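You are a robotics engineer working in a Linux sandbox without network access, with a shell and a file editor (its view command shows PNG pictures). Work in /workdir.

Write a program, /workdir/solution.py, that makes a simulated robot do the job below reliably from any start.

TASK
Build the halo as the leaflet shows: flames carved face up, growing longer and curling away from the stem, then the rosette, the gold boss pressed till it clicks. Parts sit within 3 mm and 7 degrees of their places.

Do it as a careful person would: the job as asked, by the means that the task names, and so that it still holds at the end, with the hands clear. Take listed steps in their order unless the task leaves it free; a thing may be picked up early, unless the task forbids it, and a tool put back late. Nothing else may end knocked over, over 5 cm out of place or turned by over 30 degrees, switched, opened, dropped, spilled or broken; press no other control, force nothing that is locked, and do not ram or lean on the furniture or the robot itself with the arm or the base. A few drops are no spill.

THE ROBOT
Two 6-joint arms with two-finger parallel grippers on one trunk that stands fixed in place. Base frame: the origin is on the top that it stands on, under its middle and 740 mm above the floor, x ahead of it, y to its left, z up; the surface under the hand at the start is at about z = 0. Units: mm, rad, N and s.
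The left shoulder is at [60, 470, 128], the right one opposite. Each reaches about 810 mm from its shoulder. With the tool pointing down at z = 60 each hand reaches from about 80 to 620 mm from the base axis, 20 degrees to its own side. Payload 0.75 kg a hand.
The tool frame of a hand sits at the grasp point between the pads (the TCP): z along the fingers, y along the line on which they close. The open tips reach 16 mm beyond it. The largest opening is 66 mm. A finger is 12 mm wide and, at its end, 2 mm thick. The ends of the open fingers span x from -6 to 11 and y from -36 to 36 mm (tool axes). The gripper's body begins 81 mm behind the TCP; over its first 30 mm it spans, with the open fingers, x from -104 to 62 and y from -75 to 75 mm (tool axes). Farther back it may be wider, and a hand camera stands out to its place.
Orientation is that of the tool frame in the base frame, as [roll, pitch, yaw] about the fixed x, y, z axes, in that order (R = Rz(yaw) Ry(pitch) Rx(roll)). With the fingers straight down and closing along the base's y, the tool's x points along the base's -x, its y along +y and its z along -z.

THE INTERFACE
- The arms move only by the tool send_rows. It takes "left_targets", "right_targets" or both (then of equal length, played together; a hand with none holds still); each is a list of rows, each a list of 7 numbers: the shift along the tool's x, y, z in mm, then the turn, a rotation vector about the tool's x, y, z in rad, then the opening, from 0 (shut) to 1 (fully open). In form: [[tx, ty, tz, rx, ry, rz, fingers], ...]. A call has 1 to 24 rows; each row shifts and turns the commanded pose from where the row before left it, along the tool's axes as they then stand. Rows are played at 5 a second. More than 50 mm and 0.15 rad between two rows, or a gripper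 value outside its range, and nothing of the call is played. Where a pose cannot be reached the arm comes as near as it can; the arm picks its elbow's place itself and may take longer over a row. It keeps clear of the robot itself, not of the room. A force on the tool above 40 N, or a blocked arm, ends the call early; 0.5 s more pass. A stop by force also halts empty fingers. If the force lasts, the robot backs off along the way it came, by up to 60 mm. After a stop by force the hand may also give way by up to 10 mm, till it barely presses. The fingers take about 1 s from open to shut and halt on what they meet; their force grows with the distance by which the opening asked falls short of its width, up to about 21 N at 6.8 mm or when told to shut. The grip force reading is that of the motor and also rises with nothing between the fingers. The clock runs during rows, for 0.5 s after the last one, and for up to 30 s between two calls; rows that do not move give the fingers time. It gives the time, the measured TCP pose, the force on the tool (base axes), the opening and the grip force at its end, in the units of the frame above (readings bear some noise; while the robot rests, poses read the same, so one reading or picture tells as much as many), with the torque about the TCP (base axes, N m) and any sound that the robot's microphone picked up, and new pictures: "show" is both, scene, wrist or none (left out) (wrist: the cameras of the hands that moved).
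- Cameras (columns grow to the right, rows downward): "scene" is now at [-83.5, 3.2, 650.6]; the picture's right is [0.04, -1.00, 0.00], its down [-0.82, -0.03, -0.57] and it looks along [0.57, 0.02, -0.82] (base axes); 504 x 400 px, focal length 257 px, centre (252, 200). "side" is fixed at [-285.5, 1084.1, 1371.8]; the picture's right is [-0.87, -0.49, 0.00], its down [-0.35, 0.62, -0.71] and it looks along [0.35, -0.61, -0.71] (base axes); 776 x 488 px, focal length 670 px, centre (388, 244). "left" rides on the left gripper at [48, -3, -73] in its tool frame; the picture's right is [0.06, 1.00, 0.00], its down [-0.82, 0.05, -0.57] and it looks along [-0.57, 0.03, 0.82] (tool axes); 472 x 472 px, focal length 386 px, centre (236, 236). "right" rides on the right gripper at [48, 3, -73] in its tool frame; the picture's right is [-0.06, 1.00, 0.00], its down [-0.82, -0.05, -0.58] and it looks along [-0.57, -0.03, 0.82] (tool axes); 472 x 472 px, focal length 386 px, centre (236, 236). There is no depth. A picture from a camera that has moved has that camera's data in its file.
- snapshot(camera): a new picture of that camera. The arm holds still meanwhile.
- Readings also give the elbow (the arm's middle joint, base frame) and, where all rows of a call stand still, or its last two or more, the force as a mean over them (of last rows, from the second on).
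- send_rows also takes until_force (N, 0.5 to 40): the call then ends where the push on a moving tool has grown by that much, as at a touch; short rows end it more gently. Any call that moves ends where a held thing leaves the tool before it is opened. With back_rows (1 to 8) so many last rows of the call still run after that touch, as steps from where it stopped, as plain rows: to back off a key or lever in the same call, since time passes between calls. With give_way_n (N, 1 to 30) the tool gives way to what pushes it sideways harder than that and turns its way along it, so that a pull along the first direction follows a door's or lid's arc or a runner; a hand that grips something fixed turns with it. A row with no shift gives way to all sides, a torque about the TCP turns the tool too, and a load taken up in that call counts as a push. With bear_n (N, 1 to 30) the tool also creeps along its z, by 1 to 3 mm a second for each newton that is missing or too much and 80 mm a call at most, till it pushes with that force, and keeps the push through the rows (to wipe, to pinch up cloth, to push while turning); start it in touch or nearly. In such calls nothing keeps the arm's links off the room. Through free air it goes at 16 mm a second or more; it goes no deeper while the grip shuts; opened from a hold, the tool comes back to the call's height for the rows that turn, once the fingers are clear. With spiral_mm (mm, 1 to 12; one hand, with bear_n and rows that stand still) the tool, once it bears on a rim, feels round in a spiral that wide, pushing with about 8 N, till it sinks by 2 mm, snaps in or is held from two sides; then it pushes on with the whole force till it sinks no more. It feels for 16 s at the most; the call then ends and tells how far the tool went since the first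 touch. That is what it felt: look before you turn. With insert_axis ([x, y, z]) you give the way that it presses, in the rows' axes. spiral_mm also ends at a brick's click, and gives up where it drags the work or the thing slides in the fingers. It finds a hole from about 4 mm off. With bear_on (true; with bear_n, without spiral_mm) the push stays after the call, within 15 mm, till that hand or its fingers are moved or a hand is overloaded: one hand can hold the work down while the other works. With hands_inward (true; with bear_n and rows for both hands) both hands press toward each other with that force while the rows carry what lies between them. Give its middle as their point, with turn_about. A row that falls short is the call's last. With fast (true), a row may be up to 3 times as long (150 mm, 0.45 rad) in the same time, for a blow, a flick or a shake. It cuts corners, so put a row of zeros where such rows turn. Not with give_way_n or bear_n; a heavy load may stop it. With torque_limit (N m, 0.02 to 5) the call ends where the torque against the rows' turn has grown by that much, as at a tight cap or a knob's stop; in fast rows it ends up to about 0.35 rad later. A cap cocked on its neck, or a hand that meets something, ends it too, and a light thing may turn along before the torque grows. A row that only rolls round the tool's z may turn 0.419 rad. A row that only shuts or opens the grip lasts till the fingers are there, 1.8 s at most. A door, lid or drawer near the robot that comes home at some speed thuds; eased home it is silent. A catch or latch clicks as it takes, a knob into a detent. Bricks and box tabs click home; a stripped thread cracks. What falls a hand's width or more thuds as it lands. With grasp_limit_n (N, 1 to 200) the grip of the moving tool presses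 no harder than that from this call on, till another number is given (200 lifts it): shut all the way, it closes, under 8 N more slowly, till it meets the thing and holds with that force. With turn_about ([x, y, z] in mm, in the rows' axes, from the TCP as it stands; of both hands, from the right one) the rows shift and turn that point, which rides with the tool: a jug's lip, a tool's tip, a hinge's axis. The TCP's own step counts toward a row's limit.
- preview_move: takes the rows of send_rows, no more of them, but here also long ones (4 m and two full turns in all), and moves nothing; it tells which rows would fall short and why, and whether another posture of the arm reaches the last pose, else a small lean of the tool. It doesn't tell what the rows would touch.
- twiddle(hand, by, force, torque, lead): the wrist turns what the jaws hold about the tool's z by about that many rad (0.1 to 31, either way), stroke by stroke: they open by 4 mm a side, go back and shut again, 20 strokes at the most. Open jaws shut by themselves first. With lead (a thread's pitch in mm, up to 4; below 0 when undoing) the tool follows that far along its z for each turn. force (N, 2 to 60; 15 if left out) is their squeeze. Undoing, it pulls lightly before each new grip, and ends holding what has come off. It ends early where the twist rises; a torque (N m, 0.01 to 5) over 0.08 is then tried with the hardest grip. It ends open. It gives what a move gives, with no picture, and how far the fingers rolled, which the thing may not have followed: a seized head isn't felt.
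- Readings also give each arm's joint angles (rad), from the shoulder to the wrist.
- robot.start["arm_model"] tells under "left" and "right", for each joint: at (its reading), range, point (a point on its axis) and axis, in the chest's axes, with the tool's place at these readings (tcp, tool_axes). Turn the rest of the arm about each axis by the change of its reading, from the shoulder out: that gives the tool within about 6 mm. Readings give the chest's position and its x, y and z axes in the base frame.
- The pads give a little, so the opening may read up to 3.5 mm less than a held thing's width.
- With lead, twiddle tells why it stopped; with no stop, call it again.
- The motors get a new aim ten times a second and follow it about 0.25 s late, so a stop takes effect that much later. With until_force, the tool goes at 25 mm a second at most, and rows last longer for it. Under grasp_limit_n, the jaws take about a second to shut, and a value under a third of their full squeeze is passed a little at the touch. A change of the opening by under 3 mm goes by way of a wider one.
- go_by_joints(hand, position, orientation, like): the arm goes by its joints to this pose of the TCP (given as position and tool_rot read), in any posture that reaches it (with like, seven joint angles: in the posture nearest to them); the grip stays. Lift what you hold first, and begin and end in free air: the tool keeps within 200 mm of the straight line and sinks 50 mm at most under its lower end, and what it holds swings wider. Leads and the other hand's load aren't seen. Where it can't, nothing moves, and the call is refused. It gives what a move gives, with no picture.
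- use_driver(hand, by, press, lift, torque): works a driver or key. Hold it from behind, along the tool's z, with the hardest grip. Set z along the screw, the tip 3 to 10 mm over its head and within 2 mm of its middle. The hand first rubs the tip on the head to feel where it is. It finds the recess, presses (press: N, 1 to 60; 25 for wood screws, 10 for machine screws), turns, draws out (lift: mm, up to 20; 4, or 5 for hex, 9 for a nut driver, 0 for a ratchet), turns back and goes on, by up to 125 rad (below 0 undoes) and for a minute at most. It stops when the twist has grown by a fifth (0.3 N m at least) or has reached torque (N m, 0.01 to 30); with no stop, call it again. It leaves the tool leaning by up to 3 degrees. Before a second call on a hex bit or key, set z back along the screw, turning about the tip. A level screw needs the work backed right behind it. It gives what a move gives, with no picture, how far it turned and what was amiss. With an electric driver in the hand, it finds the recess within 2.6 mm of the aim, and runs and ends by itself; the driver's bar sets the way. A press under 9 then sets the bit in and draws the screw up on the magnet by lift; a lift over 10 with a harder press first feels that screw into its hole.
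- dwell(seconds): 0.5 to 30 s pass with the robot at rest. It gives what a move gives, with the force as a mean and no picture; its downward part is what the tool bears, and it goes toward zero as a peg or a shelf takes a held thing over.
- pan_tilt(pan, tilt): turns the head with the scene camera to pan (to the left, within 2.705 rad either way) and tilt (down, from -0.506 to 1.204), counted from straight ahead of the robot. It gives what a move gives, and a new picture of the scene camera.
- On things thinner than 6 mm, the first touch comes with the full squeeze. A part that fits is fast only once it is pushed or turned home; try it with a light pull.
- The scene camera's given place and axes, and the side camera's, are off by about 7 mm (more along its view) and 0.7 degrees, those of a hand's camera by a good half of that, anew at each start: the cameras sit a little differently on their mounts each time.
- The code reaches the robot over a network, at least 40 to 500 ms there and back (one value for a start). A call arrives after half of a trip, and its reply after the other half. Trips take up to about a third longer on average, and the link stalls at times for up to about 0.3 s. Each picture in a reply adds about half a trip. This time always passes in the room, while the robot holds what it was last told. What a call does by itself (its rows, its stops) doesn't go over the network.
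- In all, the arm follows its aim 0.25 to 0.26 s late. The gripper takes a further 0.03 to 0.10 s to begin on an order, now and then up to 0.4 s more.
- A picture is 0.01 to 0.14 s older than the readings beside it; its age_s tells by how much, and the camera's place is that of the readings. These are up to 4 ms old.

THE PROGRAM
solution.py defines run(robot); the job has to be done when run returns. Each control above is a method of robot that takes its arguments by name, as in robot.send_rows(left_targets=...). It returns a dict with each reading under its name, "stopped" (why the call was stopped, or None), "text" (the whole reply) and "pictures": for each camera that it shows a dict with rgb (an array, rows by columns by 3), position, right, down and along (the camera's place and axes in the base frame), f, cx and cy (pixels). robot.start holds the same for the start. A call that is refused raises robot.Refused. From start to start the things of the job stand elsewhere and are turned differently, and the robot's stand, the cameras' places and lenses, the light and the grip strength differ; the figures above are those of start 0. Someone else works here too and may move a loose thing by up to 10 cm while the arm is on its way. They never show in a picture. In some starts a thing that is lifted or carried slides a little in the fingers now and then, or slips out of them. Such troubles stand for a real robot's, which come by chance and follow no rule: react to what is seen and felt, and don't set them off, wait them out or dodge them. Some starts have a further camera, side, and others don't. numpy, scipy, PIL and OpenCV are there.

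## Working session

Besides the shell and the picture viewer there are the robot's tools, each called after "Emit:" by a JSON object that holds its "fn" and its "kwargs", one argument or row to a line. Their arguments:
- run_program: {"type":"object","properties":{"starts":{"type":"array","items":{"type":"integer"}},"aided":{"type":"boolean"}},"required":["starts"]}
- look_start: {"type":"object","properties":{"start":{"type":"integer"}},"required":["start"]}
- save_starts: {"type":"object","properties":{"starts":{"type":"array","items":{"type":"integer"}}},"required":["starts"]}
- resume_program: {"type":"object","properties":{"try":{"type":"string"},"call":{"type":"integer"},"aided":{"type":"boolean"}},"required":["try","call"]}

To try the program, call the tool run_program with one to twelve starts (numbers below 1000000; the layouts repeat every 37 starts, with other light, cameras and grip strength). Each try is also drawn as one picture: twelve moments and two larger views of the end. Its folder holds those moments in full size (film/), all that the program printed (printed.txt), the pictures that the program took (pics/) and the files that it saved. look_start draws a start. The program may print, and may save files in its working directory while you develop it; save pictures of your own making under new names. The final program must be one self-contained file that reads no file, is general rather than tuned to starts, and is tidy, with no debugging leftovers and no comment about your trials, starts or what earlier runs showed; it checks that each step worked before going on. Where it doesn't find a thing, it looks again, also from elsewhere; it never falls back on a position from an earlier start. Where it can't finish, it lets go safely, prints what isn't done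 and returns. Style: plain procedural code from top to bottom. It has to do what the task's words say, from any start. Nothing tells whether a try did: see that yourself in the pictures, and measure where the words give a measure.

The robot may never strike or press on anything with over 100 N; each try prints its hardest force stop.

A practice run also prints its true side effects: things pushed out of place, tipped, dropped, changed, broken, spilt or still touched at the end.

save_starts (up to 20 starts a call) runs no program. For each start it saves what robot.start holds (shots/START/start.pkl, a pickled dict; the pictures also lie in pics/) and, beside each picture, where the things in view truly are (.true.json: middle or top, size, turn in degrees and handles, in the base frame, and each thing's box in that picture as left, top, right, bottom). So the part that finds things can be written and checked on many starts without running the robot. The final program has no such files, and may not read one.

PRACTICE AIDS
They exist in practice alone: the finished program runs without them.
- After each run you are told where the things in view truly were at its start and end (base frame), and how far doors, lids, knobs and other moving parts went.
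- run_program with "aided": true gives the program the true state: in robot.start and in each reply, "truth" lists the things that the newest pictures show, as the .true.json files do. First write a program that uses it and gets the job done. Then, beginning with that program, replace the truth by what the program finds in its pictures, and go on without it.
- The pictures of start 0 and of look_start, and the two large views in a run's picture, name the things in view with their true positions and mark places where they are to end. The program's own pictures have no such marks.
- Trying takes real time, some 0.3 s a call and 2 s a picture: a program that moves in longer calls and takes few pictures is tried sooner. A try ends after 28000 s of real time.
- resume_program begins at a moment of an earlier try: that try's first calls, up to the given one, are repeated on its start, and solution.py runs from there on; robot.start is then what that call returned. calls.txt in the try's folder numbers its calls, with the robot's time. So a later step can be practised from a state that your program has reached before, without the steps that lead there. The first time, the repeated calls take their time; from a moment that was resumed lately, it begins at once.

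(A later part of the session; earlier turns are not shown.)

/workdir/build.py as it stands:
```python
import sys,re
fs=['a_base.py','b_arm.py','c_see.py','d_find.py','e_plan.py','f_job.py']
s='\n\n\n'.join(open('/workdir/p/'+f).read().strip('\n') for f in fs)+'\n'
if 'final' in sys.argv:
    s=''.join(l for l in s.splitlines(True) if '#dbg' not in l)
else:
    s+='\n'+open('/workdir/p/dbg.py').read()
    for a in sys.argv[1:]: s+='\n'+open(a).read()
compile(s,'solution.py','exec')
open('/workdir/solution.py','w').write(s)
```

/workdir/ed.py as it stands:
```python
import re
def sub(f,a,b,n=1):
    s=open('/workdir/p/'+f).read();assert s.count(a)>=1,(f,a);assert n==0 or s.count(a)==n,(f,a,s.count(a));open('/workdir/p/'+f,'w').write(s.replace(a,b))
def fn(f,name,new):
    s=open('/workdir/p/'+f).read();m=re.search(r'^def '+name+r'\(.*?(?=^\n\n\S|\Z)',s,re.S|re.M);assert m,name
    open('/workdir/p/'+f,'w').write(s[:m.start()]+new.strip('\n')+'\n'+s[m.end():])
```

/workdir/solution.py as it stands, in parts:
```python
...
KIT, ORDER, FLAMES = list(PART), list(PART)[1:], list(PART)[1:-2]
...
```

```bash
cd /workdir && PYTHONPATH=$PYTHONPATH:/workdir python3 -c "
from ed import *
sub('f_job.py','''    for _ in range(7):
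        for name in [name for name in ORDER''','''    for _ in range(4):
        for name in [name for name in ORDER''')
" && python3 build.py final && cp solution.py solution_055.py && diff solution_052.py solution.py; python3 -c "import solution"; python3 -m pyflakes solution.py 2>&1 | head
```

```text
1449c1449
<     """Lifts the held part a little. If the halo comes up with it, lets it down again and tells so."""
---
>     """Lifts the held part in small steps. If the halo comes up with it, lets it down again and tells so."""
1451,1455c1451,1460
<     move(hand, lifted(low, 16), 3, look=True)
<     if not holds(hand, name) or see_halo(hand, name):
<         return False
<     move(hand, low, 3)
<     return True
---
>     for height in (15, 26):
>         before, disc = tool(hand), ROOM['at'][DISC]
>         move(hand, lifted(low, height), 3, look=True)
>         if not holds(hand, name):
>             break
>         lying, riding = [fit_halo(hand, name, pose)['share'] for pose in (disc, tool(hand) @ inv(before) @ disc)]
>         if riding > lying - 0.1 or not see_halo(hand, name):
>             move(hand, low, 3)
>             return True
>     return False
1620,1622c1625,1627
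< def see_halo(hand, name, wide=False):
<     """Measures the disc past the part that is being fitted, and updates the places of all that is on it."""
<     view, disc, hold = hand_view(hand), ROOM['at'][DISC], ARM[hand]['hold']
---
> def fit_halo(hand, name, disc, wide=False):
>     """Fits the halo to the hand's picture, near a pose of the disc and past the part that is being fitted."""
>     view, hold = hand_view(hand), ARM[hand]['hold']
1628,1629c1633,1639
<     found = max((fit(view, model, disc, (4, 4, 0.4, 0.003, 0.003, 0.05), (12, 8, 6, 4, 3, 2, 2), hidden, start)
<                  for start in starts), key=lambda result: result['count'])
---
>     return max((fit(view, model, disc, (4, 4, 0.4, 0.003, 0.003, 0.05), (12, 8, 6, 4, 3, 2, 2), hidden, start)
>                 for start in starts), key=lambda result: result['count'])
> 
> 
> def see_halo(hand, name, wide=False):
>     """Measures the disc and updates the places of all that is on it. Tells whether it was seen lying flat."""
>     found = fit_halo(hand, name, ROOM['at'][DISC], wide)
1915c1925
<     for _ in range(7):
---
>     for _ in range(4):
python3.13: No module named pyflakes
```

Emit:
{"fn": "run_program", "kwargs": {
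  "starts": [340,341,342,343,344,345,346,347,348,349,350,368]
}}

```text
start 340: the program ran to its end; ended at 1256 s after 357 calls; force stops 0; side effects: none; picture: runs/055_start340/film.png
truly, at the start (base frame, mm): halo disc middle [332.0, 51.0, 19.0], turned -87.0 degrees; crown flame middle [163.0, -38.0, 8.0], turned -141.0 degrees; left long flame middle [214.0, 286.0, 8.0], turned 171.0 degrees; right long flame middle [328.0, -159.0, 8.0], turned 101.0 degrees; left medium flame middle [455.0, 397.0, 8.0], turned -177.0 degrees; right medium flame middle [101.0, 71.0, 8.0], turned -69.0 degrees; left short flame middle [419.0, -357.0, 8.0], turned -171.0 degrees; right short flame middle [221.0, 392.0, 8.0], turned -165.0 degrees; left tiny flame middle [347.0, 217.0, 8.0], turned -47.0 degrees; right tiny flame middle [167.0, -189.0, 8.0], turned 166.0 degrees; lotus rosette middle [317.0, -307.0, 7.0], turned 11.0 degrees; gold boss middle [163.0, 114.0, 9.0], turned 92.0 degrees; halo leaflet middle [576.0, -44.0, 133.0], turned -91.0 degrees
truly, at the end (base frame, mm): halo disc middle [227.0, 11.0, 19.0], turned 141.0 degrees; crown flame middle [150.0, -86.0, 8.0], turned -128.0 degrees; left long flame middle [203.0, -100.0, 8.0], turned -92.0 degrees; right long flame middle [124.0, -37.0, 8.0], turned -164.0 degrees; left medium flame middle [257.0, -81.0, 8.0], turned -57.0 degrees; right medium flame middle [130.0, 19.0, 8.0], turned 160.0 degrees; left short flame middle [286.0, -38.0, 8.0], turned -21.0 degrees; right short flame middle [166.0, 57.0, 8.0], turned 124.0 degrees; left tiny flame middle [283.0, 10.0, 8.0], turned 15.0 degrees; right tiny flame middle [213.0, 66.0, 8.0], turned 88.0 degrees;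 lotus rosette middle [211.0, -9.0, 23.0], turned 51.0 degrees; gold boss middle [211.0, -9.0, 38.0], turned 104.0 degrees; bud finial middle [240.0, 450.0, 21.0], turned -90.0 degrees; lantern roof middle [365.0, 545.0, 32.0], turned -90.0 degrees; battery candle middle [240.0, 650.0, 31.0], turned -90.0 degrees; lantern base middle [335.0, 790.0, 20.0], turned -90.0 degrees
The halo is built and the boss has clicked.

start 341: the program ran to its end; ended at 1282 s after 389 calls; force stops 0; side effects: none; picture: runs/055_start341/film.png
truly, at the start (base frame, mm): halo disc middle [174.0, -110.0, 19.0], turned -162.0 degrees; crown flame middle [549.0, -287.0, 8.0], turned -35.0 degrees; left long flame middle [421.0, 44.0, 8.0], turned 169.0 degrees; right long flame middle [326.0, -245.0, 8.0], turned -174.0 degrees; left medium flame middle [281.0, 125.0, 8.0], turned -25.0 degrees; right medium flame middle [375.0, -51.0, 8.0], turned -32.0 degrees; left short flame middle [235.0, -277.0, 8.0], turned 8.0 degrees; right short flame middle [386.0, 220.0, 8.0], turned -128.0 degrees; left tiny flame middle [509.0, 302.0, 8.0], turned -125.0 degrees; right tiny flame middle [263.0, -351.0, 8.0], turned -46.0 degrees; lotus rosette middle [431.0, -154.0, 7.0], turned 150.0 degrees; gold boss middle [189.0, 77.0, 9.0], turned -105.0 degrees; halo leaflet middle [616.0, -15.0, 133.0], turned -89.0 degrees
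truly, at the end (base frame, mm): halo disc middle [218.0, -35.0, 19.0], turned 34.0 degrees; crown flame middle [150.0, 69.0, 8.0], turned 123.0 degrees; left long flame middle [119.0, 22.0, 8.0], turned 159.0 degrees; right long flame middle [203.0, 78.0, 8.0], turned 89.0 degrees; left medium flame middle [121.0, -34.0, 8.0], turned -165.0 degrees; right medium flame middle [255.0, 55.0, 8.0], turned 53.0 degrees; left short flame middle [153.0, -76.0, 8.0], turned -128.0 degrees; right short flame middle [281.0, 10.0, 8.0], turned 16.0 degrees; left tiny flame middle [200.0, -88.0, 8.0], turned -92.0 degrees; right tiny flame middle [274.0, -38.0, 8.0], turned -20.0 degrees; lotus rosette middle [204.0, -13.0, 23.0], turned 170.0 degrees; gold boss middle [204.0, -13.0, 38.0], turned 174.0 degrees; bud finial middle [240.0, 450.0, 21.0], turned -90.0 degrees; lantern roof middle [365.0, 545.0, 32.0], turned -90.0 degrees; battery candle middle [240.0, 650.0, 31.0], turned -90.0 degrees; lantern base middle [335.0, 790.0, 20.0], turned -90.0 degrees
The halo is built and the boss has clicked.

start 342: the program ran to its end; ended at 1624 s after 487 calls; force stops 0; side effects: none; picture: runs/055_start342/film.png
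truly, at the start (base frame, mm): halo disc middle [185.0, -23.0, 19.0], turned 82.0 degrees; crown flame middle [137.0, -314.0, 8.0], turned 121.0 degrees; left long flame middle [117.0, 306.0, 8.0], turned 116.0 degrees; right long flame middle [390.0, -32.0, 8.0], turned 1.0 degrees; left medium flame middle [431.0, 74.0, 8.0], turned 28.0 degrees; right medium flame middle [278.0, 149.0, 8.0], turned -126.0 degrees; left short flame middle [467.0, -419.0, 8.0], turned 67.0 degrees; right short flame middle [129.0, 186.0, 8.0], turned -44.0 degrees; left tiny flame middle [421.0, 331.0, 8.0], turned -51.0 degrees; right tiny flame middle [327.0, -240.0, 8.0], turned 94.0 degrees; lotus rosette middle [409.0, -250.0, 7.0], turned 86.0 degrees; gold boss middle [343.0, 81.0, 9.0], turned 86.0 degrees; lantern roof middle [365.0, 545.0, 32.0], turned -90.0 degrees; bud finial middle [240.0, 450.0, 21.0], turned -90.0 degrees; battery candle middle [240.0, 650.0, 31.0], turned -90.0 degrees; lantern base middle [335.0, 790.0, 20.0], turned -90.0 degrees
truly, at the end (base frame, mm): halo disc middle [219.0, -16.0, 19.0], turned 38.0 degrees; crown flame middle [143.0, 82.0, 8.0], turned 127.0 degrees; left long flame middle [116.0, 34.0, 8.0], turned 163.0 degrees; right long flame middle [196.0, 96.0, 8.0], turned 92.0 degrees; left medium flame middle [122.0, -22.0, 8.0], turned -161.0 degrees; right medium flame middle [250.0, 76.0, 8.0], turned 56.0 degrees; left short flame middle [157.0, -61.0, 8.0], turned -124.0 degrees; right short flame middle [278.0, 33.0, 8.0], turned 20.0 degrees; left tiny flame middle [204.0, -70.0, 8.0], turned -88.0 degrees; right tiny flame middle [275.0, -15.0, 8.0], turned -16.0 degrees; lotus rosette middle [203.0, 4.0, 23.0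], turned 128.0 degrees; gold boss middle [203.0, 4.0, 38.0], turned 68.0 degrees; bud finial middle [240.0, 450.0, 21.0], turned -90.0 degrees; lantern roof middle [365.0, 545.0, 32.0], turned -90.0 degrees; battery candle middle [240.0, 650.0, 31.0], turned -90.0 degrees; lantern base middle [335.0, 790.0, 20.0], turned -90.0 degrees
The crown flame did not go in and is laid down again.
The right short flame did not go in and is laid down again.
The right tiny flame did not go in and is laid down again.
The right tiny flame did not go in and is laid down again.
The halo is built and the boss has clicked.

start 343: the program ran to its end; ended at 1308 s after 403 calls; force stops 0; side effects: none; picture: runs/055_start343/film.png
truly, at the start (base frame, mm): halo disc middle [322.0, 62.0, 19.0], turned -102.0 degrees; crown flame middle [419.0, -426.0, 8.0], turned 176.0 degrees; left long flame middle [159.0, 82.0, 8.0], turned -109.0 degrees; right long flame middle [384.0, -144.0, 8.0], turned 104.0 degrees; left medium flame middle [302.0, 247.0, 8.0], turned 173.0 degrees; right medium flame middle [170.0, 215.0, 8.0], turned -178.0 degrees; left short flame middle [395.0, -321.0, 8.0], turned 97.0 degrees; right short flame middle [157.0, 311.0, 8.0], turned -68.0 degrees; left tiny flame middle [568.0, 238.0, 8.0], turned -158.0 degrees; right tiny flame middle [300.0, -187.0, 8.0], turned -41.0 degrees; lotus rosette middle [317.0, -325.0, 7.0], turned -69.0 degrees; gold boss middle [216.0, -131.0, 9.0], turned -126.0 degrees; halo leaflet middle [552.0, -60.0, 133.0], turned -86.0 degrees
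truly, at the end (base frame, mm): halo disc middle [214.0, -33.0, 19.0], turned 34.0 degrees; crown flame middle [144.0, 70.0, 8.0], turned 123.0 degrees; left long flame middle [114.0, 24.0, 8.0], turned 159.0 degrees; right long flame middle [198.0, 81.0, 8.0], turned 88.0 degrees; left medium flame middle [116.0, -33.0, 8.0], turned -164.0 degrees; right medium flame middle [250.0, 58.0, 8.0], turned 53.0 degrees; left short flame middle [149.0, -74.0, 8.0], turned -128.0 degrees; right short flame middle [276.0, 12.0, 8.0], turned 17.0 degrees; left tiny flame middle [196.0, -86.0, 8.0], turned -92.0 degrees; right tiny flame middle [270.0, -35.0, 8.0], turned -19.0 degrees; lotus rosette middle [199.0, -11.0, 23.0], turned -56.0 degrees; gold boss middle [199.0, -11.0, 38.0], turned -130.0 degrees; bud finial middle [240.0, 450.0, 21.0], turned -90.0 degrees; lantern roof middle [365.0, 545.0, 32.0], turned -90.0 degrees; battery candle middle [240.0, 650.0, 31.0], turned -90.0 degrees; lantern base middle [335.0, 790.0, 20.0], turned -90.0 degrees
The right medium flame did not go in and is laid down again.
The halo is built and the boss has clicked.

start 344: the program ran to its end; ended at 1278 s after 393 calls; force stops 0; side effects: none; picture: runs/055_start344/film.png
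truly, at the start (base frame, mm): halo disc middle [390.0, -2.0, 19.0], turned -102.0 degrees; crown flame middle [291.0, -476.0, 8.0], turned 174.0 degrees; left long flame middle [385.0, 183.0, 8.0], turned 135.0 degrees; right long flame middle [148.0, -67.0, 8.0], turned -35.0 degrees; left medium flame middle [573.0, 267.0, 8.0], turned -45.0 degrees; right medium flame middle [364.0, 372.0, 8.0], turned 175.0 degrees; left short flame middle [349.0, -193.0, 8.0], turned -100.0 degrees; right short flame middle [487.0, 325.0, 8.0], turned -82.0 degrees; left tiny flame middle [362.0, 302.0, 8.0], turned 89.0 degrees; right tiny flame middle [250.0, -146.0, 8.0], turned 63.0 degrees; lotus rosette middle [81.0, -213.0, 7.0], turned 144.0 degrees; gold boss middle [239.0, 98.0, 9.0], turned -104.0 degrees; halo leaflet middle [609.0, -7.0, 133.0], turned -90.0 degrees
truly, at the end (base frame, mm): halo disc middle [198.0, -31.0, 19.0], turned -2.0 degrees; crown flame middle [202.0, 93.0, 8.0], turned 89.0 degrees; left long flame middle [151.0, 73.0, 8.0], turned 124.0 degrees; right long flame middle [252.0, 70.0, 8.0], turned 53.0 degrees; left medium flame middle [119.0, 26.0, 8.0], turned 160.0 degrees; right medium flame middle [281.0, 21.0, 8.0], turned 17.0 degrees; left short flame middle [122.0, -26.0, 8.0], turned -164.0 degrees; right short flame middle [275.0, -31.0, 8.0], turned -20.0 degrees; left tiny flame middle [153.0, -63.0, 8.0], turned -128.0 degrees; right tiny flame middle [242.0, -66.0, 8.0], turned -56.0 degrees; lotus rosette middle [199.0, -5.0, 23.0], turned 134.0 degrees; gold boss middle [199.0, -5.0, 38.0], turned -164.0 degrees; bud finial middle [240.0, 450.0, 21.0], turned -90.0 degrees; lantern roof middle [365.0, 545.0, 32.0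], turned -90.0 degrees; battery candle middle [240.0, 650.0, 31.0], turned -90.0 degrees; lantern base middle [335.0, 790.0, 20.0], turned -90.0 degrees
The halo is built and the boss has clicked.

start 345: the program ran to its end; ended at 1267 s after 368 calls; force stops 0; side effects: none; picture: runs/055_start345/film.png
truly, at the start (base frame, mm): halo disc middle [334.0, -50.0, 19.0], turned -29.0 degrees; crown flame middle [196.0, -348.0, 8.0], turned 9.0 degrees; left long flame middle [119.0, 67.0, 8.0], turned 148.0 degrees; right long flame middle [131.0, -55.0, 8.0], turned 44.0 degrees; left medium flame middle [288.0, 156.0, 8.0], turned 100.0 degrees; right medium flame middle [225.0, 237.0, 8.0], turned -10.0 degrees; left short flame middle [33.0, -108.0, 8.0], turned -169.0 degrees; right short flame middle [126.0, 198.0, 8.0], turned -15.0 degrees; left tiny flame middle [512.0, 249.0, 8.0], turned -20.0 degrees; right tiny flame middle [184.0, -168.0, 8.0], turned -24.0 degrees; lotus rosette middle [310.0, -270.0, 7.0], turned -40.0 degrees; gold boss middle [387.0, 106.0, 9.0], turned 50.0 degrees; halo leaflet middle [569.0, -60.0, 133.0], turned -90.0 degrees
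truly, at the end (base frame, mm): halo disc middle [184.0, -19.0, 19.0], turned -74.0 degrees; crown flame middle [304.0, 15.0, 8.0], turned 16.0 degrees; left long flame middle [269.0, 58.0, 8.0], turned 52.0 degrees; right long flame middle [297.0, -40.0, 8.0], turned -20.0 degrees; left medium flame middle [215.0, 74.0, 8.0], turned 88.0 degrees; right medium flame middle [259.0, -82.0, 8.0], turned -56.0 degrees; left short flame middle [166.0, 56.0, 8.0], turned 124.0 degrees; right short flame middle [208.0, -92.0, 8.0], turned -92.0 degrees; left tiny flame middle [140.0, 15.0, 8.0], turned 160.0 degrees; right tiny flame middle [164.0, -71.0, 8.0], turned -128.0 degrees; lotus rosette middle [209.0, -12.0, 23.0], turned 15.0 degrees; gold boss middle [209.0, -12.0, 38.0], turned 31.0 degrees; lantern roof middle [315.0, 495.0, 32.0], turned -90.0 degrees; bud finial middle [190.0, 400.0, 21.0], turned -90.0 degrees; battery candle middle [190.0, 600.0, 31.0], turned -90.0 degrees; lantern base middle [285.0, 740.0, 20.0], turned -90.0 degrees
The halo is built and the boss has clicked.

start 346: the program ran to its end; ended at 1200 s after 380 calls; force stops 0; side effects: none; picture: runs/055_start346/film.png
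truly, at the start (base frame, mm): halo disc middle [262.0, 15.0, 19.0], turned 105.0 degrees; crown flame middle [152.0, -141.0, 8.0], turned -145.0 degrees; left long flame middle [227.0, 353.0, 8.0], turned -130.0 degrees; right long flame middle [303.0, -187.0, 8.0], turned -97.0 degrees; left medium flame middle [389.0, 216.0, 8.0], turned 137.0 degrees; right medium flame middle [173.0, 166.0, 8.0], turned -33.0 degrees; left short flame middle [370.0, -407.0, 8.0], turned 168.0 degrees; right short flame middle [297.0, 213.0, 8.0], turned 138.0 degrees; left tiny flame middle [515.0, 280.0, 8.0], turned 31.0 degrees; right tiny flame middle [558.0, -292.0, 8.0], turned -163.0 degrees; lotus rosette middle [420.0, -215.0, 7.0], turned 168.0 degrees; gold boss middle [445.0, 297.0, 9.0], turned -110.0 degrees; halo leaflet middle [619.0, -10.0, 133.0], turned -90.0 degrees
truly, at the end (base frame, mm): halo disc middle [183.0, -21.0, 19.0], turned -69.0 degrees; crown flame middle [299.0, 23.0, 8.0], turned 22.0 degrees; left long flame middle [261.0, 63.0, 8.0], turned 57.0 degrees; right long flame middle [297.0, -32.0, 8.0], turned -15.0 degrees; left medium flame middle [205.0, 74.0, 8.0], turned 93.0 degrees; right medium flame middle [262.0, -77.0, 8.0], turned -51.0 degrees; left short flame middle [158.0, 52.0, 8.0], turned 128.0 degrees; right short flame middle [212.0, -92.0, 8.0], turned -87.0 degrees; left tiny flame middle [136.0, 10.0, 8.0], turned 164.0 degrees; right tiny flame middle [167.0, -74.0, 8.0], turned -124.0 degrees; lotus rosette middle [207.0, -12.0, 23.0], turned -160.0 degrees; gold boss middle [207.0, -12.0, 38.0], turned -155.0 degrees; bud finial middle [240.0, 450.0, 21.0], turned -90.0 degrees; lantern roof middle [365.0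, 545.0, 32.0], turned -90.0 degrees; battery candle middle [240.0, 650.0, 31.0], turned -90.0 degrees; lantern base middle [335.0, 790.0, 20.0], turned -90.0 degrees
The left medium flame has slipped out of the fingers.
The right short flame did not go in and is laid down again.
The halo is built and the boss has clicked.

start 347: the program ran to its end; ended at 1233 s after 383 calls; force stops 0; side effects: none; picture: runs/055_start347/film.png
truly, at the start (base frame, mm): halo disc middle [215.0, 74.0, 19.0], turned -71.0 degrees; crown flame middle [183.0, -368.0, 8.0], turned -154.0 degrees; left long flame middle [397.0, 106.0, 8.0], turned -131.0 degrees; right long flame middle [536.0, -310.0, 8.0], turned -168.0 degrees; left medium flame middle [328.0, 267.0, 8.0], turned 82.0 degrees; right medium flame middle [425.0, -12.0, 8.0], turned -110.0 degrees; left short flame middle [346.0, -274.0, 8.0], turned 18.0 degrees; right short flame middle [462.0, 385.0, 8.0], turned 51.0 degrees; left tiny flame middle [267.0, 357.0, 8.0], turned 110.0 degrees; right tiny flame middle [290.0, -183.0, 8.0], turned 106.0 degrees; lotus rosette middle [418.0, -168.0, 7.0], turned -43.0 degrees; gold boss middle [410.0, 196.0, 9.0], turned -35.0 degrees; halo leaflet middle [619.0, -10.0, 133.0], turned -90.0 degrees
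truly, at the end (base frame, mm): halo disc middle [189.0, -6.0, 19.0], turned -75.0 degrees; crown flame middle [309.0, 26.0, 8.0], turned 16.0 degrees; left long flame middle [274.0, 69.0, 8.0], turned 52.0 degrees; right long flame middle [301.0, -29.0, 8.0], turned -21.0 degrees; left medium flame middle [220.0, 86.0, 8.0], turned 88.0 degrees; right medium flame middle [262.0, -71.0, 8.0], turned -57.0 degrees; left short flame middle [171.0, 68.0, 8.0], turned 123.0 degrees; right short flame middle [210.0, -80.0, 8.0], turned -93.0 degrees; left tiny flame middle [144.0, 29.0, 8.0], turned 158.0 degrees; right tiny flame middle [167.0, -58.0, 8.0], turned -129.0 degrees; lotus rosette middle [214.0, 0.0, 23.0], turned 15.0 degrees; gold boss middle [214.0, 0.0, 38.0], turned -77.0 degrees; bud finial middle [240.0, 450.0, 21.0], turned -90.0 degrees; lantern roof middle [365.0, 545.0, 32.0], turned -90.0 degrees; battery candle middle [240.0, 650.0, 31.0], turned -90.0 degrees; lantern base middle [335.0, 790.0, 20.0], turned -90.0 degrees
The halo is built and the boss has clicked.

start 348: the program ran to its end; ended at 1232 s after 374 calls; force stops 0; side effects: none; picture: runs/055_start348/film.png
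truly, at the start (base frame, mm): halo disc middle [187.0, 5.0, 19.0], turned 172.0 degrees; crown flame middle [323.0, -442.0, 8.0], turned -98.0 degrees; left long flame middle [333.0, 330.0, 8.0], turned -132.0 degrees; right long flame middle [380.0, -35.0, 8.0], turned -121.0 degrees; left medium flame middle [364.0, 120.0, 8.0], turned -68.0 degrees; right medium flame middle [76.0, 211.0, 8.0], turned -177.0 degrees; left short flame middle [327.0, -193.0, 8.0], turned -68.0 degrees; right short flame middle [453.0, 383.0, 8.0], turned -98.0 degrees; left tiny flame middle [239.0, 173.0, 8.0], turned 81.0 degrees; right tiny flame middle [235.0, -136.0, 8.0], turned -167.0 degrees; lotus rosette middle [431.0, -307.0, 7.0], turned -113.0 degrees; gold boss middle [187.0, 384.0, 9.0], turned -151.0 degrees; halo leaflet middle [552.0, 7.0, 133.0], turned -90.0 degrees
truly, at the end (base frame, mm): halo disc middle [218.0, -31.0, 19.0], turned 37.0 degrees; crown flame middle [144.0, 69.0, 8.0], turned 126.0 degrees; left long flame middle [117.0, 22.0, 8.0], turned 162.0 degrees; right long flame middle [198.0, 82.0, 8.0], turned 91.0 degrees; left medium flame middle [121.0, -35.0, 8.0], turned -162.0 degrees; right medium flame middle [251.0, 61.0, 8.0], turned 56.0 degrees; left short flame middle [155.0, -74.0, 8.0], turned -125.0 degrees; right short flame middle [278.0, 17.0, 8.0], turned 19.0 degrees; left tiny flame middle [202.0, -84.0, 8.0], turned -89.0 degrees; right tiny flame middle [274.0, -31.0, 8.0], turned -17.0 degrees; lotus rosette middle [203.0, -10.0, 23.0], turned -97.0 degrees; gold boss middle [203.0, -10.0, 38.0], turned 119.0 degrees; lantern roof middle [315.0, 545.0, 32.0], turned -90.0 degrees; bud finial middle [190.0, 450.0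, 21.0], turned -90.0 degrees; battery candle middle [190.0, 650.0, 31.0], turned -90.0 degrees; lantern base middle [285.0, 790.0, 20.0], turned -90.0 degrees
The right long flame did not go in and is laid down again.
The halo is built and the boss has clicked.

start 349: the program ran to its end; ended at 1440 s after 422 calls; force stops 0; side effects: none; picture: runs/055_start349/film.png
truly, at the start (base frame, mm): halo disc middle [288.0, -15.0, 19.0], turned -93.0 degrees; crown flame middle [115.0, -154.0, 8.0], turned 57.0 degrees; left long flame middle [191.0, 343.0, 8.0], turned -118.0 degrees; right long flame middle [250.0, -140.0, 8.0], turned 17.0 degrees; left medium flame middle [134.0, 154.0, 8.0], turned -140.0 degrees; right medium flame middle [393.0, 269.0, 8.0], turned -68.0 degrees; left short flame middle [378.0, -190.0, 8.0], turned -96.0 degrees; right short flame middle [365.0, 137.0, 8.0], turned 23.0 degrees; left tiny flame middle [235.0, 132.0, 8.0], turned -165.0 degrees; right tiny flame middle [210.0, -333.0, 8.0], turned -36.0 degrees; lotus rosette middle [506.0, -440.0, 7.0], turned 159.0 degrees; gold boss middle [497.0, 327.0, 9.0], turned 35.0 degrees; halo leaflet middle [579.0, -65.0, 133.0], turned -101.0 degrees
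truly, at the end (base frame, mm): halo disc middle [210.0, 20.0, 19.0], turned 113.0 degrees; crown flame middle [95.0, -28.0, 8.0], turned -156.0 degrees; left long flame middle [135.0, -66.0, 8.0], turned -120.0 degrees; right long flame middle [95.0, 27.0, 8.0], turned 167.0 degrees; left medium flame middle [191.0, -75.0, 8.0], turned -85.0 degrees; right medium flame middle [128.0, 74.0, 8.0], turned 131.0 degrees; left short flame middle [237.0, -52.0, 8.0], turned -50.0 degrees; right short flame middle [178.0, 90.0, 8.0], turned 95.0 degrees; left tiny flame middle [258.0, -8.0, 8.0], turned -14.0 degrees; right tiny flame middle [224.0, 75.0, 8.0], turned 58.0 degrees; lotus rosette middle [185.0, 11.0, 23.0], turned -113.0 degrees; gold boss middle [186.0, 10.0, 38.0], turned -1.0 degrees; bud finial middle [240.0, 450.0, 21.0], turned -90.0 degrees; lantern roof middle [365.0, 545.0, 32.0], turned -90.0 degrees; battery candle middle [240.0, 650.0, 31.0], turned -90.0 degrees; lantern base middle [335.0, 790.0, 20.0], turned -90.0 degrees
The right short flame did not go in and is laid down again.
The boss has slipped out of the fingers.
The halo is built and the boss has clicked.

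start 350: the program ran to its end; ended at 1567 s after 480 calls; force stops 0; side effects: none; picture: runs/055_start350/film.png
truly, at the start (base frame, mm): halo disc middle [260.0, 27.0, 19.0], turned 85.0 degrees; crown flame middle [134.0, -180.0, 8.0], turned -97.0 degrees; left long flame middle [335.0, 320.0, 8.0], turned -13.0 degrees; right long flame middle [123.0, -302.0, 8.0], turned -111.0 degrees; left medium flame middle [320.0, 222.0, 8.0], turned 116.0 degrees; right medium flame middle [243.0, -210.0, 8.0], turned -81.0 degrees; left short flame middle [378.0, -188.0, 8.0], turned 84.0 degrees; right short flame middle [196.0, 172.0, 8.0], turned 111.0 degrees; left tiny flame middle [165.0, 253.0, 8.0], turned -137.0 degrees; right tiny flame middle [312.0, -303.0, 8.0], turned 30.0 degrees; lotus rosette middle [410.0, 2.0, 7.0], turned -73.0 degrees; gold boss middle [82.0, 21.0, 9.0], turned 169.0 degrees; halo leaflet middle [569.0, -10.0, 133.0], turned -90.0 degrees
truly, at the end (base frame, mm): halo disc middle [185.0, 0.0, 19.0], turned -74.0 degrees; crown flame middle [305.0, 36.0, 8.0], turned 17.0 degrees; left long flame middle [269.0, 78.0, 8.0], turned 53.0 degrees; right long flame middle [298.0, -19.0, 8.0], turned -19.0 degrees; left medium flame middle [215.0, 93.0, 8.0], turned 89.0 degrees; right medium flame middle [261.0, -62.0, 8.0], turned -55.0 degrees; left short flame middle [166.0, 75.0, 8.0], turned 124.0 degrees; right short flame middle [209.0, -72.0, 8.0], turned -92.0 degrees; left tiny flame middle [140.0, 34.0, 8.0], turned 159.0 degrees; right tiny flame middle [166.0, -52.0, 8.0], turned -128.0 degrees; lotus rosette middle [210.0, 8.0, 23.0], turned -162.0 degrees; gold boss middle [210.0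, 8.0, 38.0], turned 100.0 degrees; lantern roof middle [315.0, 545.0, 32.0], turned -90.0 degrees; bud finial middle [190.0, 450.0, 21.0], turned -90.0 degrees; battery candle middle [190.0, 650.0, 31.0], turned -90.0 degrees; lantern base middle [285.0, 790.0, 20.0], turned -90.0 degrees
The left short flame has slipped out of the fingers.
The left short flame did not go in and is laid down again.
The halo is built and the boss has clicked.

start 368: the program ran to its end; ended at 1371 s after 426 calls; force stops 0; side effects: none; picture: runs/055_start368/film.png
truly, at the start (base frame, mm): halo disc middle [133.0, -112.0, 19.0], turned 91.0 degrees; crown flame middle [372.0, -534.0, 8.0], turned -179.0 degrees; left long flame middle [464.0, -4.0, 8.0], turned -162.0 degrees; right long flame middle [325.0, -264.0, 8.0], turned 88.0 degrees; left medium flame middle [222.0, 19.0, 8.0], turned -114.0 degrees; right medium flame middle [579.0, 51.0, 8.0], turned 179.0 degrees; left short flame middle [379.0, -358.0, 8.0], turned -176.0 degrees; right short flame middle [366.0, 20.0, 8.0], turned 66.0 degrees; left tiny flame middle [451.0, -86.0, 8.0], turned 130.0 degrees; right tiny flame middle [288.0, -165.0, 8.0], turned -133.0 degrees; lotus rosette middle [131.0, -237.0, 7.0], turned 37.0 degrees; gold boss middle [181.0, 205.0, 9.0], turned 12.0 degrees; lantern base middle [335.0, 590.0, 20.0], turned -90.0 degrees; lantern roof middle [365.0, 345.0, 32.0], turned -90.0 degrees; battery candle middle [240.0, 450.0, 31.0], turned -90.0 degrees; lantern leaflet middle [618.0, 590.0, 133.0], turned -90.0 degrees
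truly, at the end (base frame, mm): halo disc middle [189.0, -18.0, 19.0], turned -37.0 degrees; crown flame middle [263.0, 82.0, 8.0], turned 54.0 degrees; left long flame middle [209.0, 95.0, 8.0], turned 90.0 degrees; right long flame middle [291.0, 35.0, 8.0], turned 18.0 degrees; left medium flame middle [156.0, 74.0, 8.0], turned 126.0 degrees; right medium flame middle [286.0, -22.0, 8.0], turned -19.0 degrees; left short flame middle [129.0, 30.0, 8.0], turned 161.0 degrees; right short flame middle [252.0, -61.0, 8.0], turned -55.0 degrees; left tiny flame middle [133.0, -18.0, 8.0], turned -163.0 degrees; right tiny flame middle [205.0, -71.0, 8.0], turned -91.0 degrees; lotus rosette middle [204.0, 4.0, 23.0], turned 53.0 degrees; gold boss middle [204.0, 3.0, 38.0], turned 2.0 degrees; battery candle middle [240.0, 450.0, 31.0], turned -90.0 degrees; lantern roof middle [365.0, 345.0, 32.0], turned -90.0 degrees; lantern base middle [335.0, 590.0, 20.0], turned -90.0 degrees; bud finial middle [240.0, 250.0, 21.0], turned -90.0 degrees
The crown flame did not go in and is laid down again.
The halo is built and the boss has clicked.
```

```bash
cd /workdir && cat chk.py; ls end*.txt; head -c 600 $(ls end*.txt | tail -1); ls runs/055_start340 runs/055_start340/film
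```

```text
import sys, numpy as np
import solution as S
from solution import *
def pose(n,x,y,yaw):
    a=np.radians(yaw)
    if n==DISC: return flat(x,y,a+np.pi/2)@shift(26,0,0)
    if n not in FLAMES: return flat(x,y,a)
    P=PART[n]['solids'][0][0];return flat(x,y,a)@frame(-(P.min(0)+P.max(0))/2*[1,1,0])
for line in open(sys.argv[1]):
    if not line.strip(): continue
    s,rest=line.split(':');V=np.array([[float(v) for v in p.split()] for p in rest.split(';')])
    D=pose(DISC,*V[0,[0,1,3]]);w=[];
    for n,v in zip(ORDER,V[1:]):
        e=twist(inv(D@level(PART[n]['place']))@pose(n,*v[[0,1,3]]))
        if n==ROSETTE: e[5]=(e[5]+np.pi/8)%(np.pi/4)-np.pi/8
        if n==BOSS: e[5]=0
        dz=v[2]-{ROSETTE:23,BOSS:38}.get(n,8)
        w.append((np.sqrt(e[0]**2+e[1]**2+dz**2),abs(np.degrees(e[5])),n))
    print(s,len(w),'worst %.1f mm (%s), %.1f deg'%(max(w)[0],max(w)[2],max(x[1] for x in w)))
end040.txt
end042.txt
end049.txt
end052.txt
312: 220 6 19 110;103 -37 8 -160;141 -78 8 -124;106 18 8 164;197 -89 8 -88;141 63 8 128;244 -67 8 -51;190 77 8 93;267 -25 8 -15;236 60 8 57;195 -4 23 -115;195 -3 38 -13
313: 187 1 19 -74;307 34 8 16;272 77 8 52;299 -21 8 -20;217 93 8 88;261 -63 8 -56;169 75 8 124;210 -73 8 -92;142 35 8 160;166 -52 8 -128;212 8 23 16;212 7 38 -116
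314: 182 -16 19 -76;302 14 8 14;269 58 8 50;294 -41 8 -22;215 75 8 86;254 -82 8 -58;166 59 8 122;203 -90 8 -94;138 19 8 158;160 -68 8 -130;207 -10 23 148;207 -10 38 -136
315: 181 -6 19 -76;301 25 8 15;267 69 8 51;293 -30 8 -21;213 86 8 87;254 -71 8 -58;164 68 8 123;20runs/055_start340:
calls.txt
film
film.png
pics
printed.txt
solution.py

runs/055_start340/film:
00_0s.png
01_46s.png
02_96s.png
03_170s.png
04_263s.png
05_372s.png
06_524s.png
07_638s.png
08_732s.png
09_930s.png
10_1103s.png
11_1256s.png
```

```bash
cd /workdir && cat > end055.txt <<'E'
340: 227 11 19 141;150 -86 8 -128;203 -100 8 -92;124 -37 8 -164;257 -81 8 -57;130 19 8 160;286 -38 8 -21;166 57 8 124;283 10 8 15;213 66 8 88;211 -9 23 51;211 -9 38 104
341: 218 -35 19 34;150 69 8 123;119 22 8 159;203 78 8 89;121 -34 8 -165;255 55 8 53;153 -76 8 -128;281 10 8 16;200 -88 8 -92;274 -38 8 -20;204 -13 23 170;204 -13 38 174
342: 219 -16 19 38;143 82 8 127;116 34 8 163;196 96 8 92;122 -22 8 -161;250 76 8 56;157 -61 8 -124;278 33 8 20;204 -70 8 -88;275 -15 8 -16;203 4 23 128;203 4 38 68
343: 214 -33 19 34;144 70 8 123;114 24 8 159;198 81 8 88;116 -33 8 -164;250 58 8 53;149 -74 8 -128;276 12 8 17;196 -86 8 -92;270 -35 8 -19;199 -11 23 -56;199 -11 38 -130
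344: 198 -31 19 -2;202 93 8 89;151 73 8 124;252 70 8 53;119 26 8 160;281 21 8 17;122 -26 8 -164;275 -31 8 -20;153 -63 8 -128;242 -66 8 -56;199 -5 23 134;199 -5 38 -164
345: 184 -19 19 -74;304 15 8 16;269 58 8 52;297 -40 8 -20;215 74 8 88;259 -82 8 -56;166 56 8 124;208 -92 8 -92;140 15 8 160;164 -71 8 -128;209 -12 23 15;209 -12 38 31
346: 183 -21 19 -69;299 23 8 22;261 63 8 57;297 -32 8 -15;205 74 8 93;262 -77 8 -51;158 52 8 128;212 -92 8 -87;136 10 8 164;167 -74 8 -124;207 -12 23 -160;207 -12 38 -155
347: 189 -6 19 -75;309 26 8 16;274 69 8 52;301 -29 8 -21;220 86 8 88;262 -71 8 -57;171 68 8 123;210 -80 8 -93;144 29 8 158;167 -58 8 -129;214 0 23 15;214 0 38 -77
348: 218 -31 19 37;144 69 8 126;117 22 8 162;198 82 8 91;121 -35 8 -162;251 61 8 56;155 -74 8 -125;278 17 8 19;202 -84 8 -89;274 -31 8 -17;203 -10 23 -97;203 -10 38 119
349: 210 20 19 113;95 -28 8 -156;135 -66 8 -120;95 27 8 167;191 -75 8 -85;128 74 8 131;237 -52 8 -50;178 90 8 95;258 -8 8 -14;224 75 8 58;185 11 23 -113;186 10 38 -1
350: 185 0 19 -74;305 36 8 17;269 78 8 53;298 -19 8 -19;215 93 8 89;261 -62 8 -55;166 75 8 124;209 -72 8 -92;140 34 8 159;166 -52 8 -128;210 8 23 -162;210 8 38 100
368: 189 -18 19 -37;263 82 8 54;209 95 8 90;291 35 8 18;156 74 8 126;286 -22 8 -19;129 30 8 161;252 -61 8 -55;133 -18 8 -163;205 -71 8 -91;204 4 23 53;204 3 38 2
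E
python3 chk.py end055.txt; cmp solution.py runs/055_start340/solution.py && echo same; cat runs/055_*/printed.txt | grep -c "did not go in"; grep "slipped" runs/055_*/printed.txt; grep -n "open(\|^import\|^from" solution.py; python3 -c "
import glob,cv2,numpy as np
T=[]
for d in sorted(glob.glob('runs/055_start*')):
    f=sorted([f for f in glob.glob(d+'/pics/*.png') if 'scene' not in f and 'side' not in f],key=lambda f:int(f.split('/')[-1].split('_')[0]))[-1]
    im=cv2.resize(cv2.imread(f),(340,340),interpolation=cv2.INTER_AREA);cv2.putText(im,d[-3:],(2,14),0,.5,(255,255,255),1);T.append(im)
cv2.imwrite('/tmp/m.png',np.vstack([np.hstack(T[i:i+4]) for i in range(0,12,4)]))"
```

```text
340 11 worst 1.8 mm (left medium flame), 1.0 deg
341 11 worst 1.2 mm (crown flame), 1.0 deg
342 11 worst 1.0 mm (right medium flame), 1.0 deg
343 11 worst 1.1 mm (right long flame), 1.0 deg
344 11 worst 1.1 mm (left tiny flame), 1.0 deg
345 11 worst 1.0 mm (left tiny flame), 1.0 deg
346 11 worst 1.3 mm (left tiny flame), 1.0 deg
347 11 worst 1.3 mm (left long flame), 1.0 deg
348 11 worst 2.0 mm (left long flame), 1.0 deg
349 11 worst 1.7 mm (left long flame), 1.0 deg
350 11 worst 1.4 mm (right long flame), 2.0 deg
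368 11 worst 1.5 mm (right long flame), 1.0 deg
same
10
runs/055_start346/printed.txt:The left medium flame has slipped out of the fingers.
runs/055_start349/printed.txt:The boss has slipped out of the fingers.
runs/055_start350/printed.txt:The left short flame has slipped out of the fingers.
6:import cv2
7:import numpy as np
8:from numpy.linalg import inv, norm
9:from scipy.optimize import least_squares
10:from scipy.spatial.distance import cdist
11:from scipy.spatial.transform import Rotation
```

View /tmp/m.png

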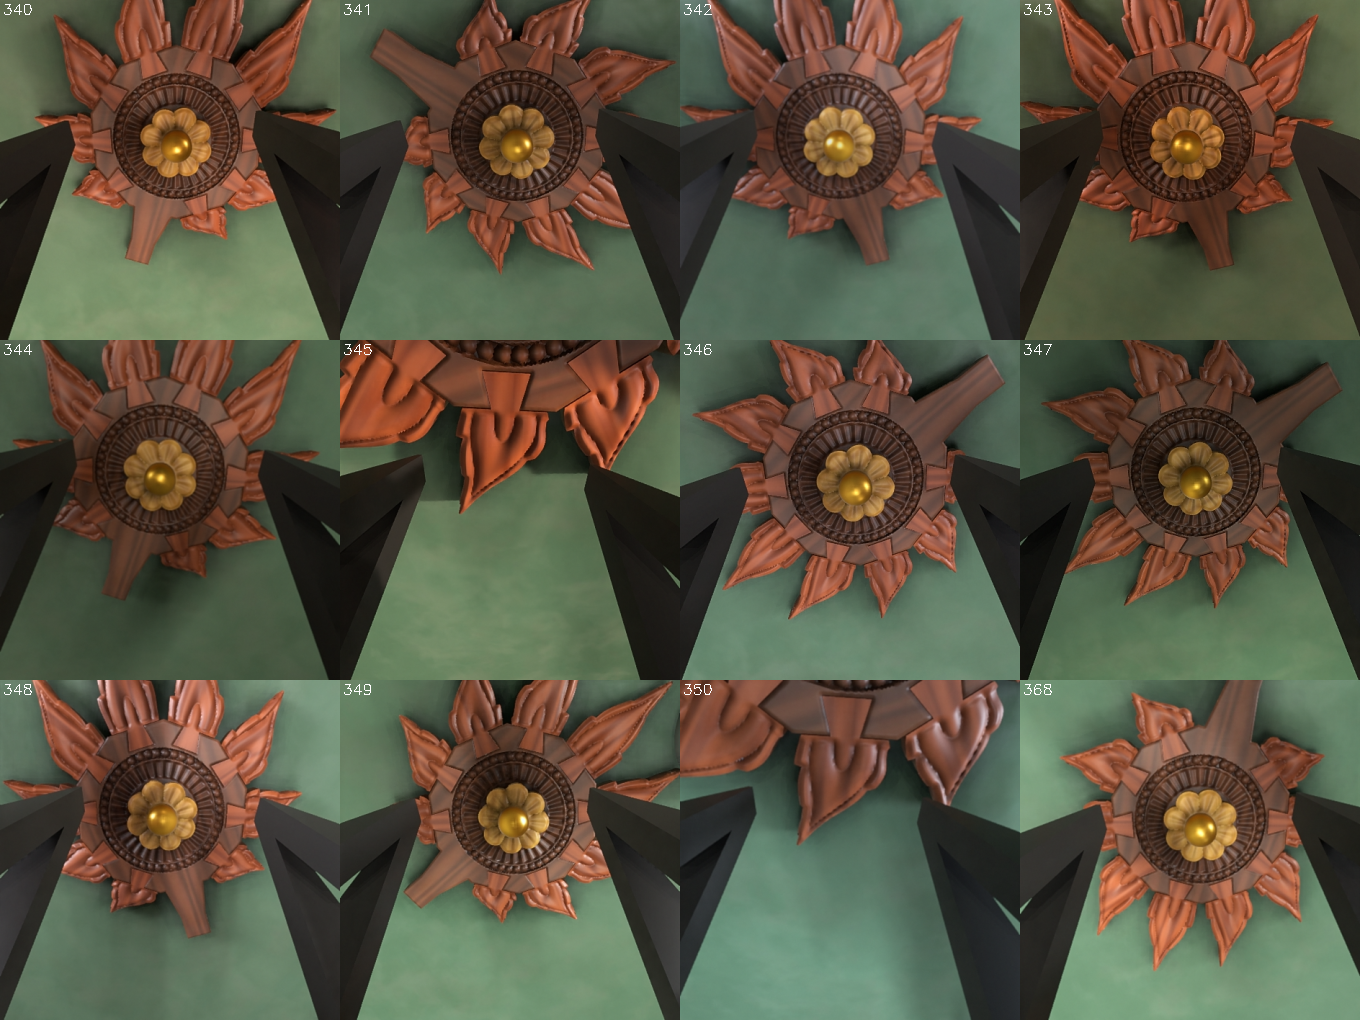

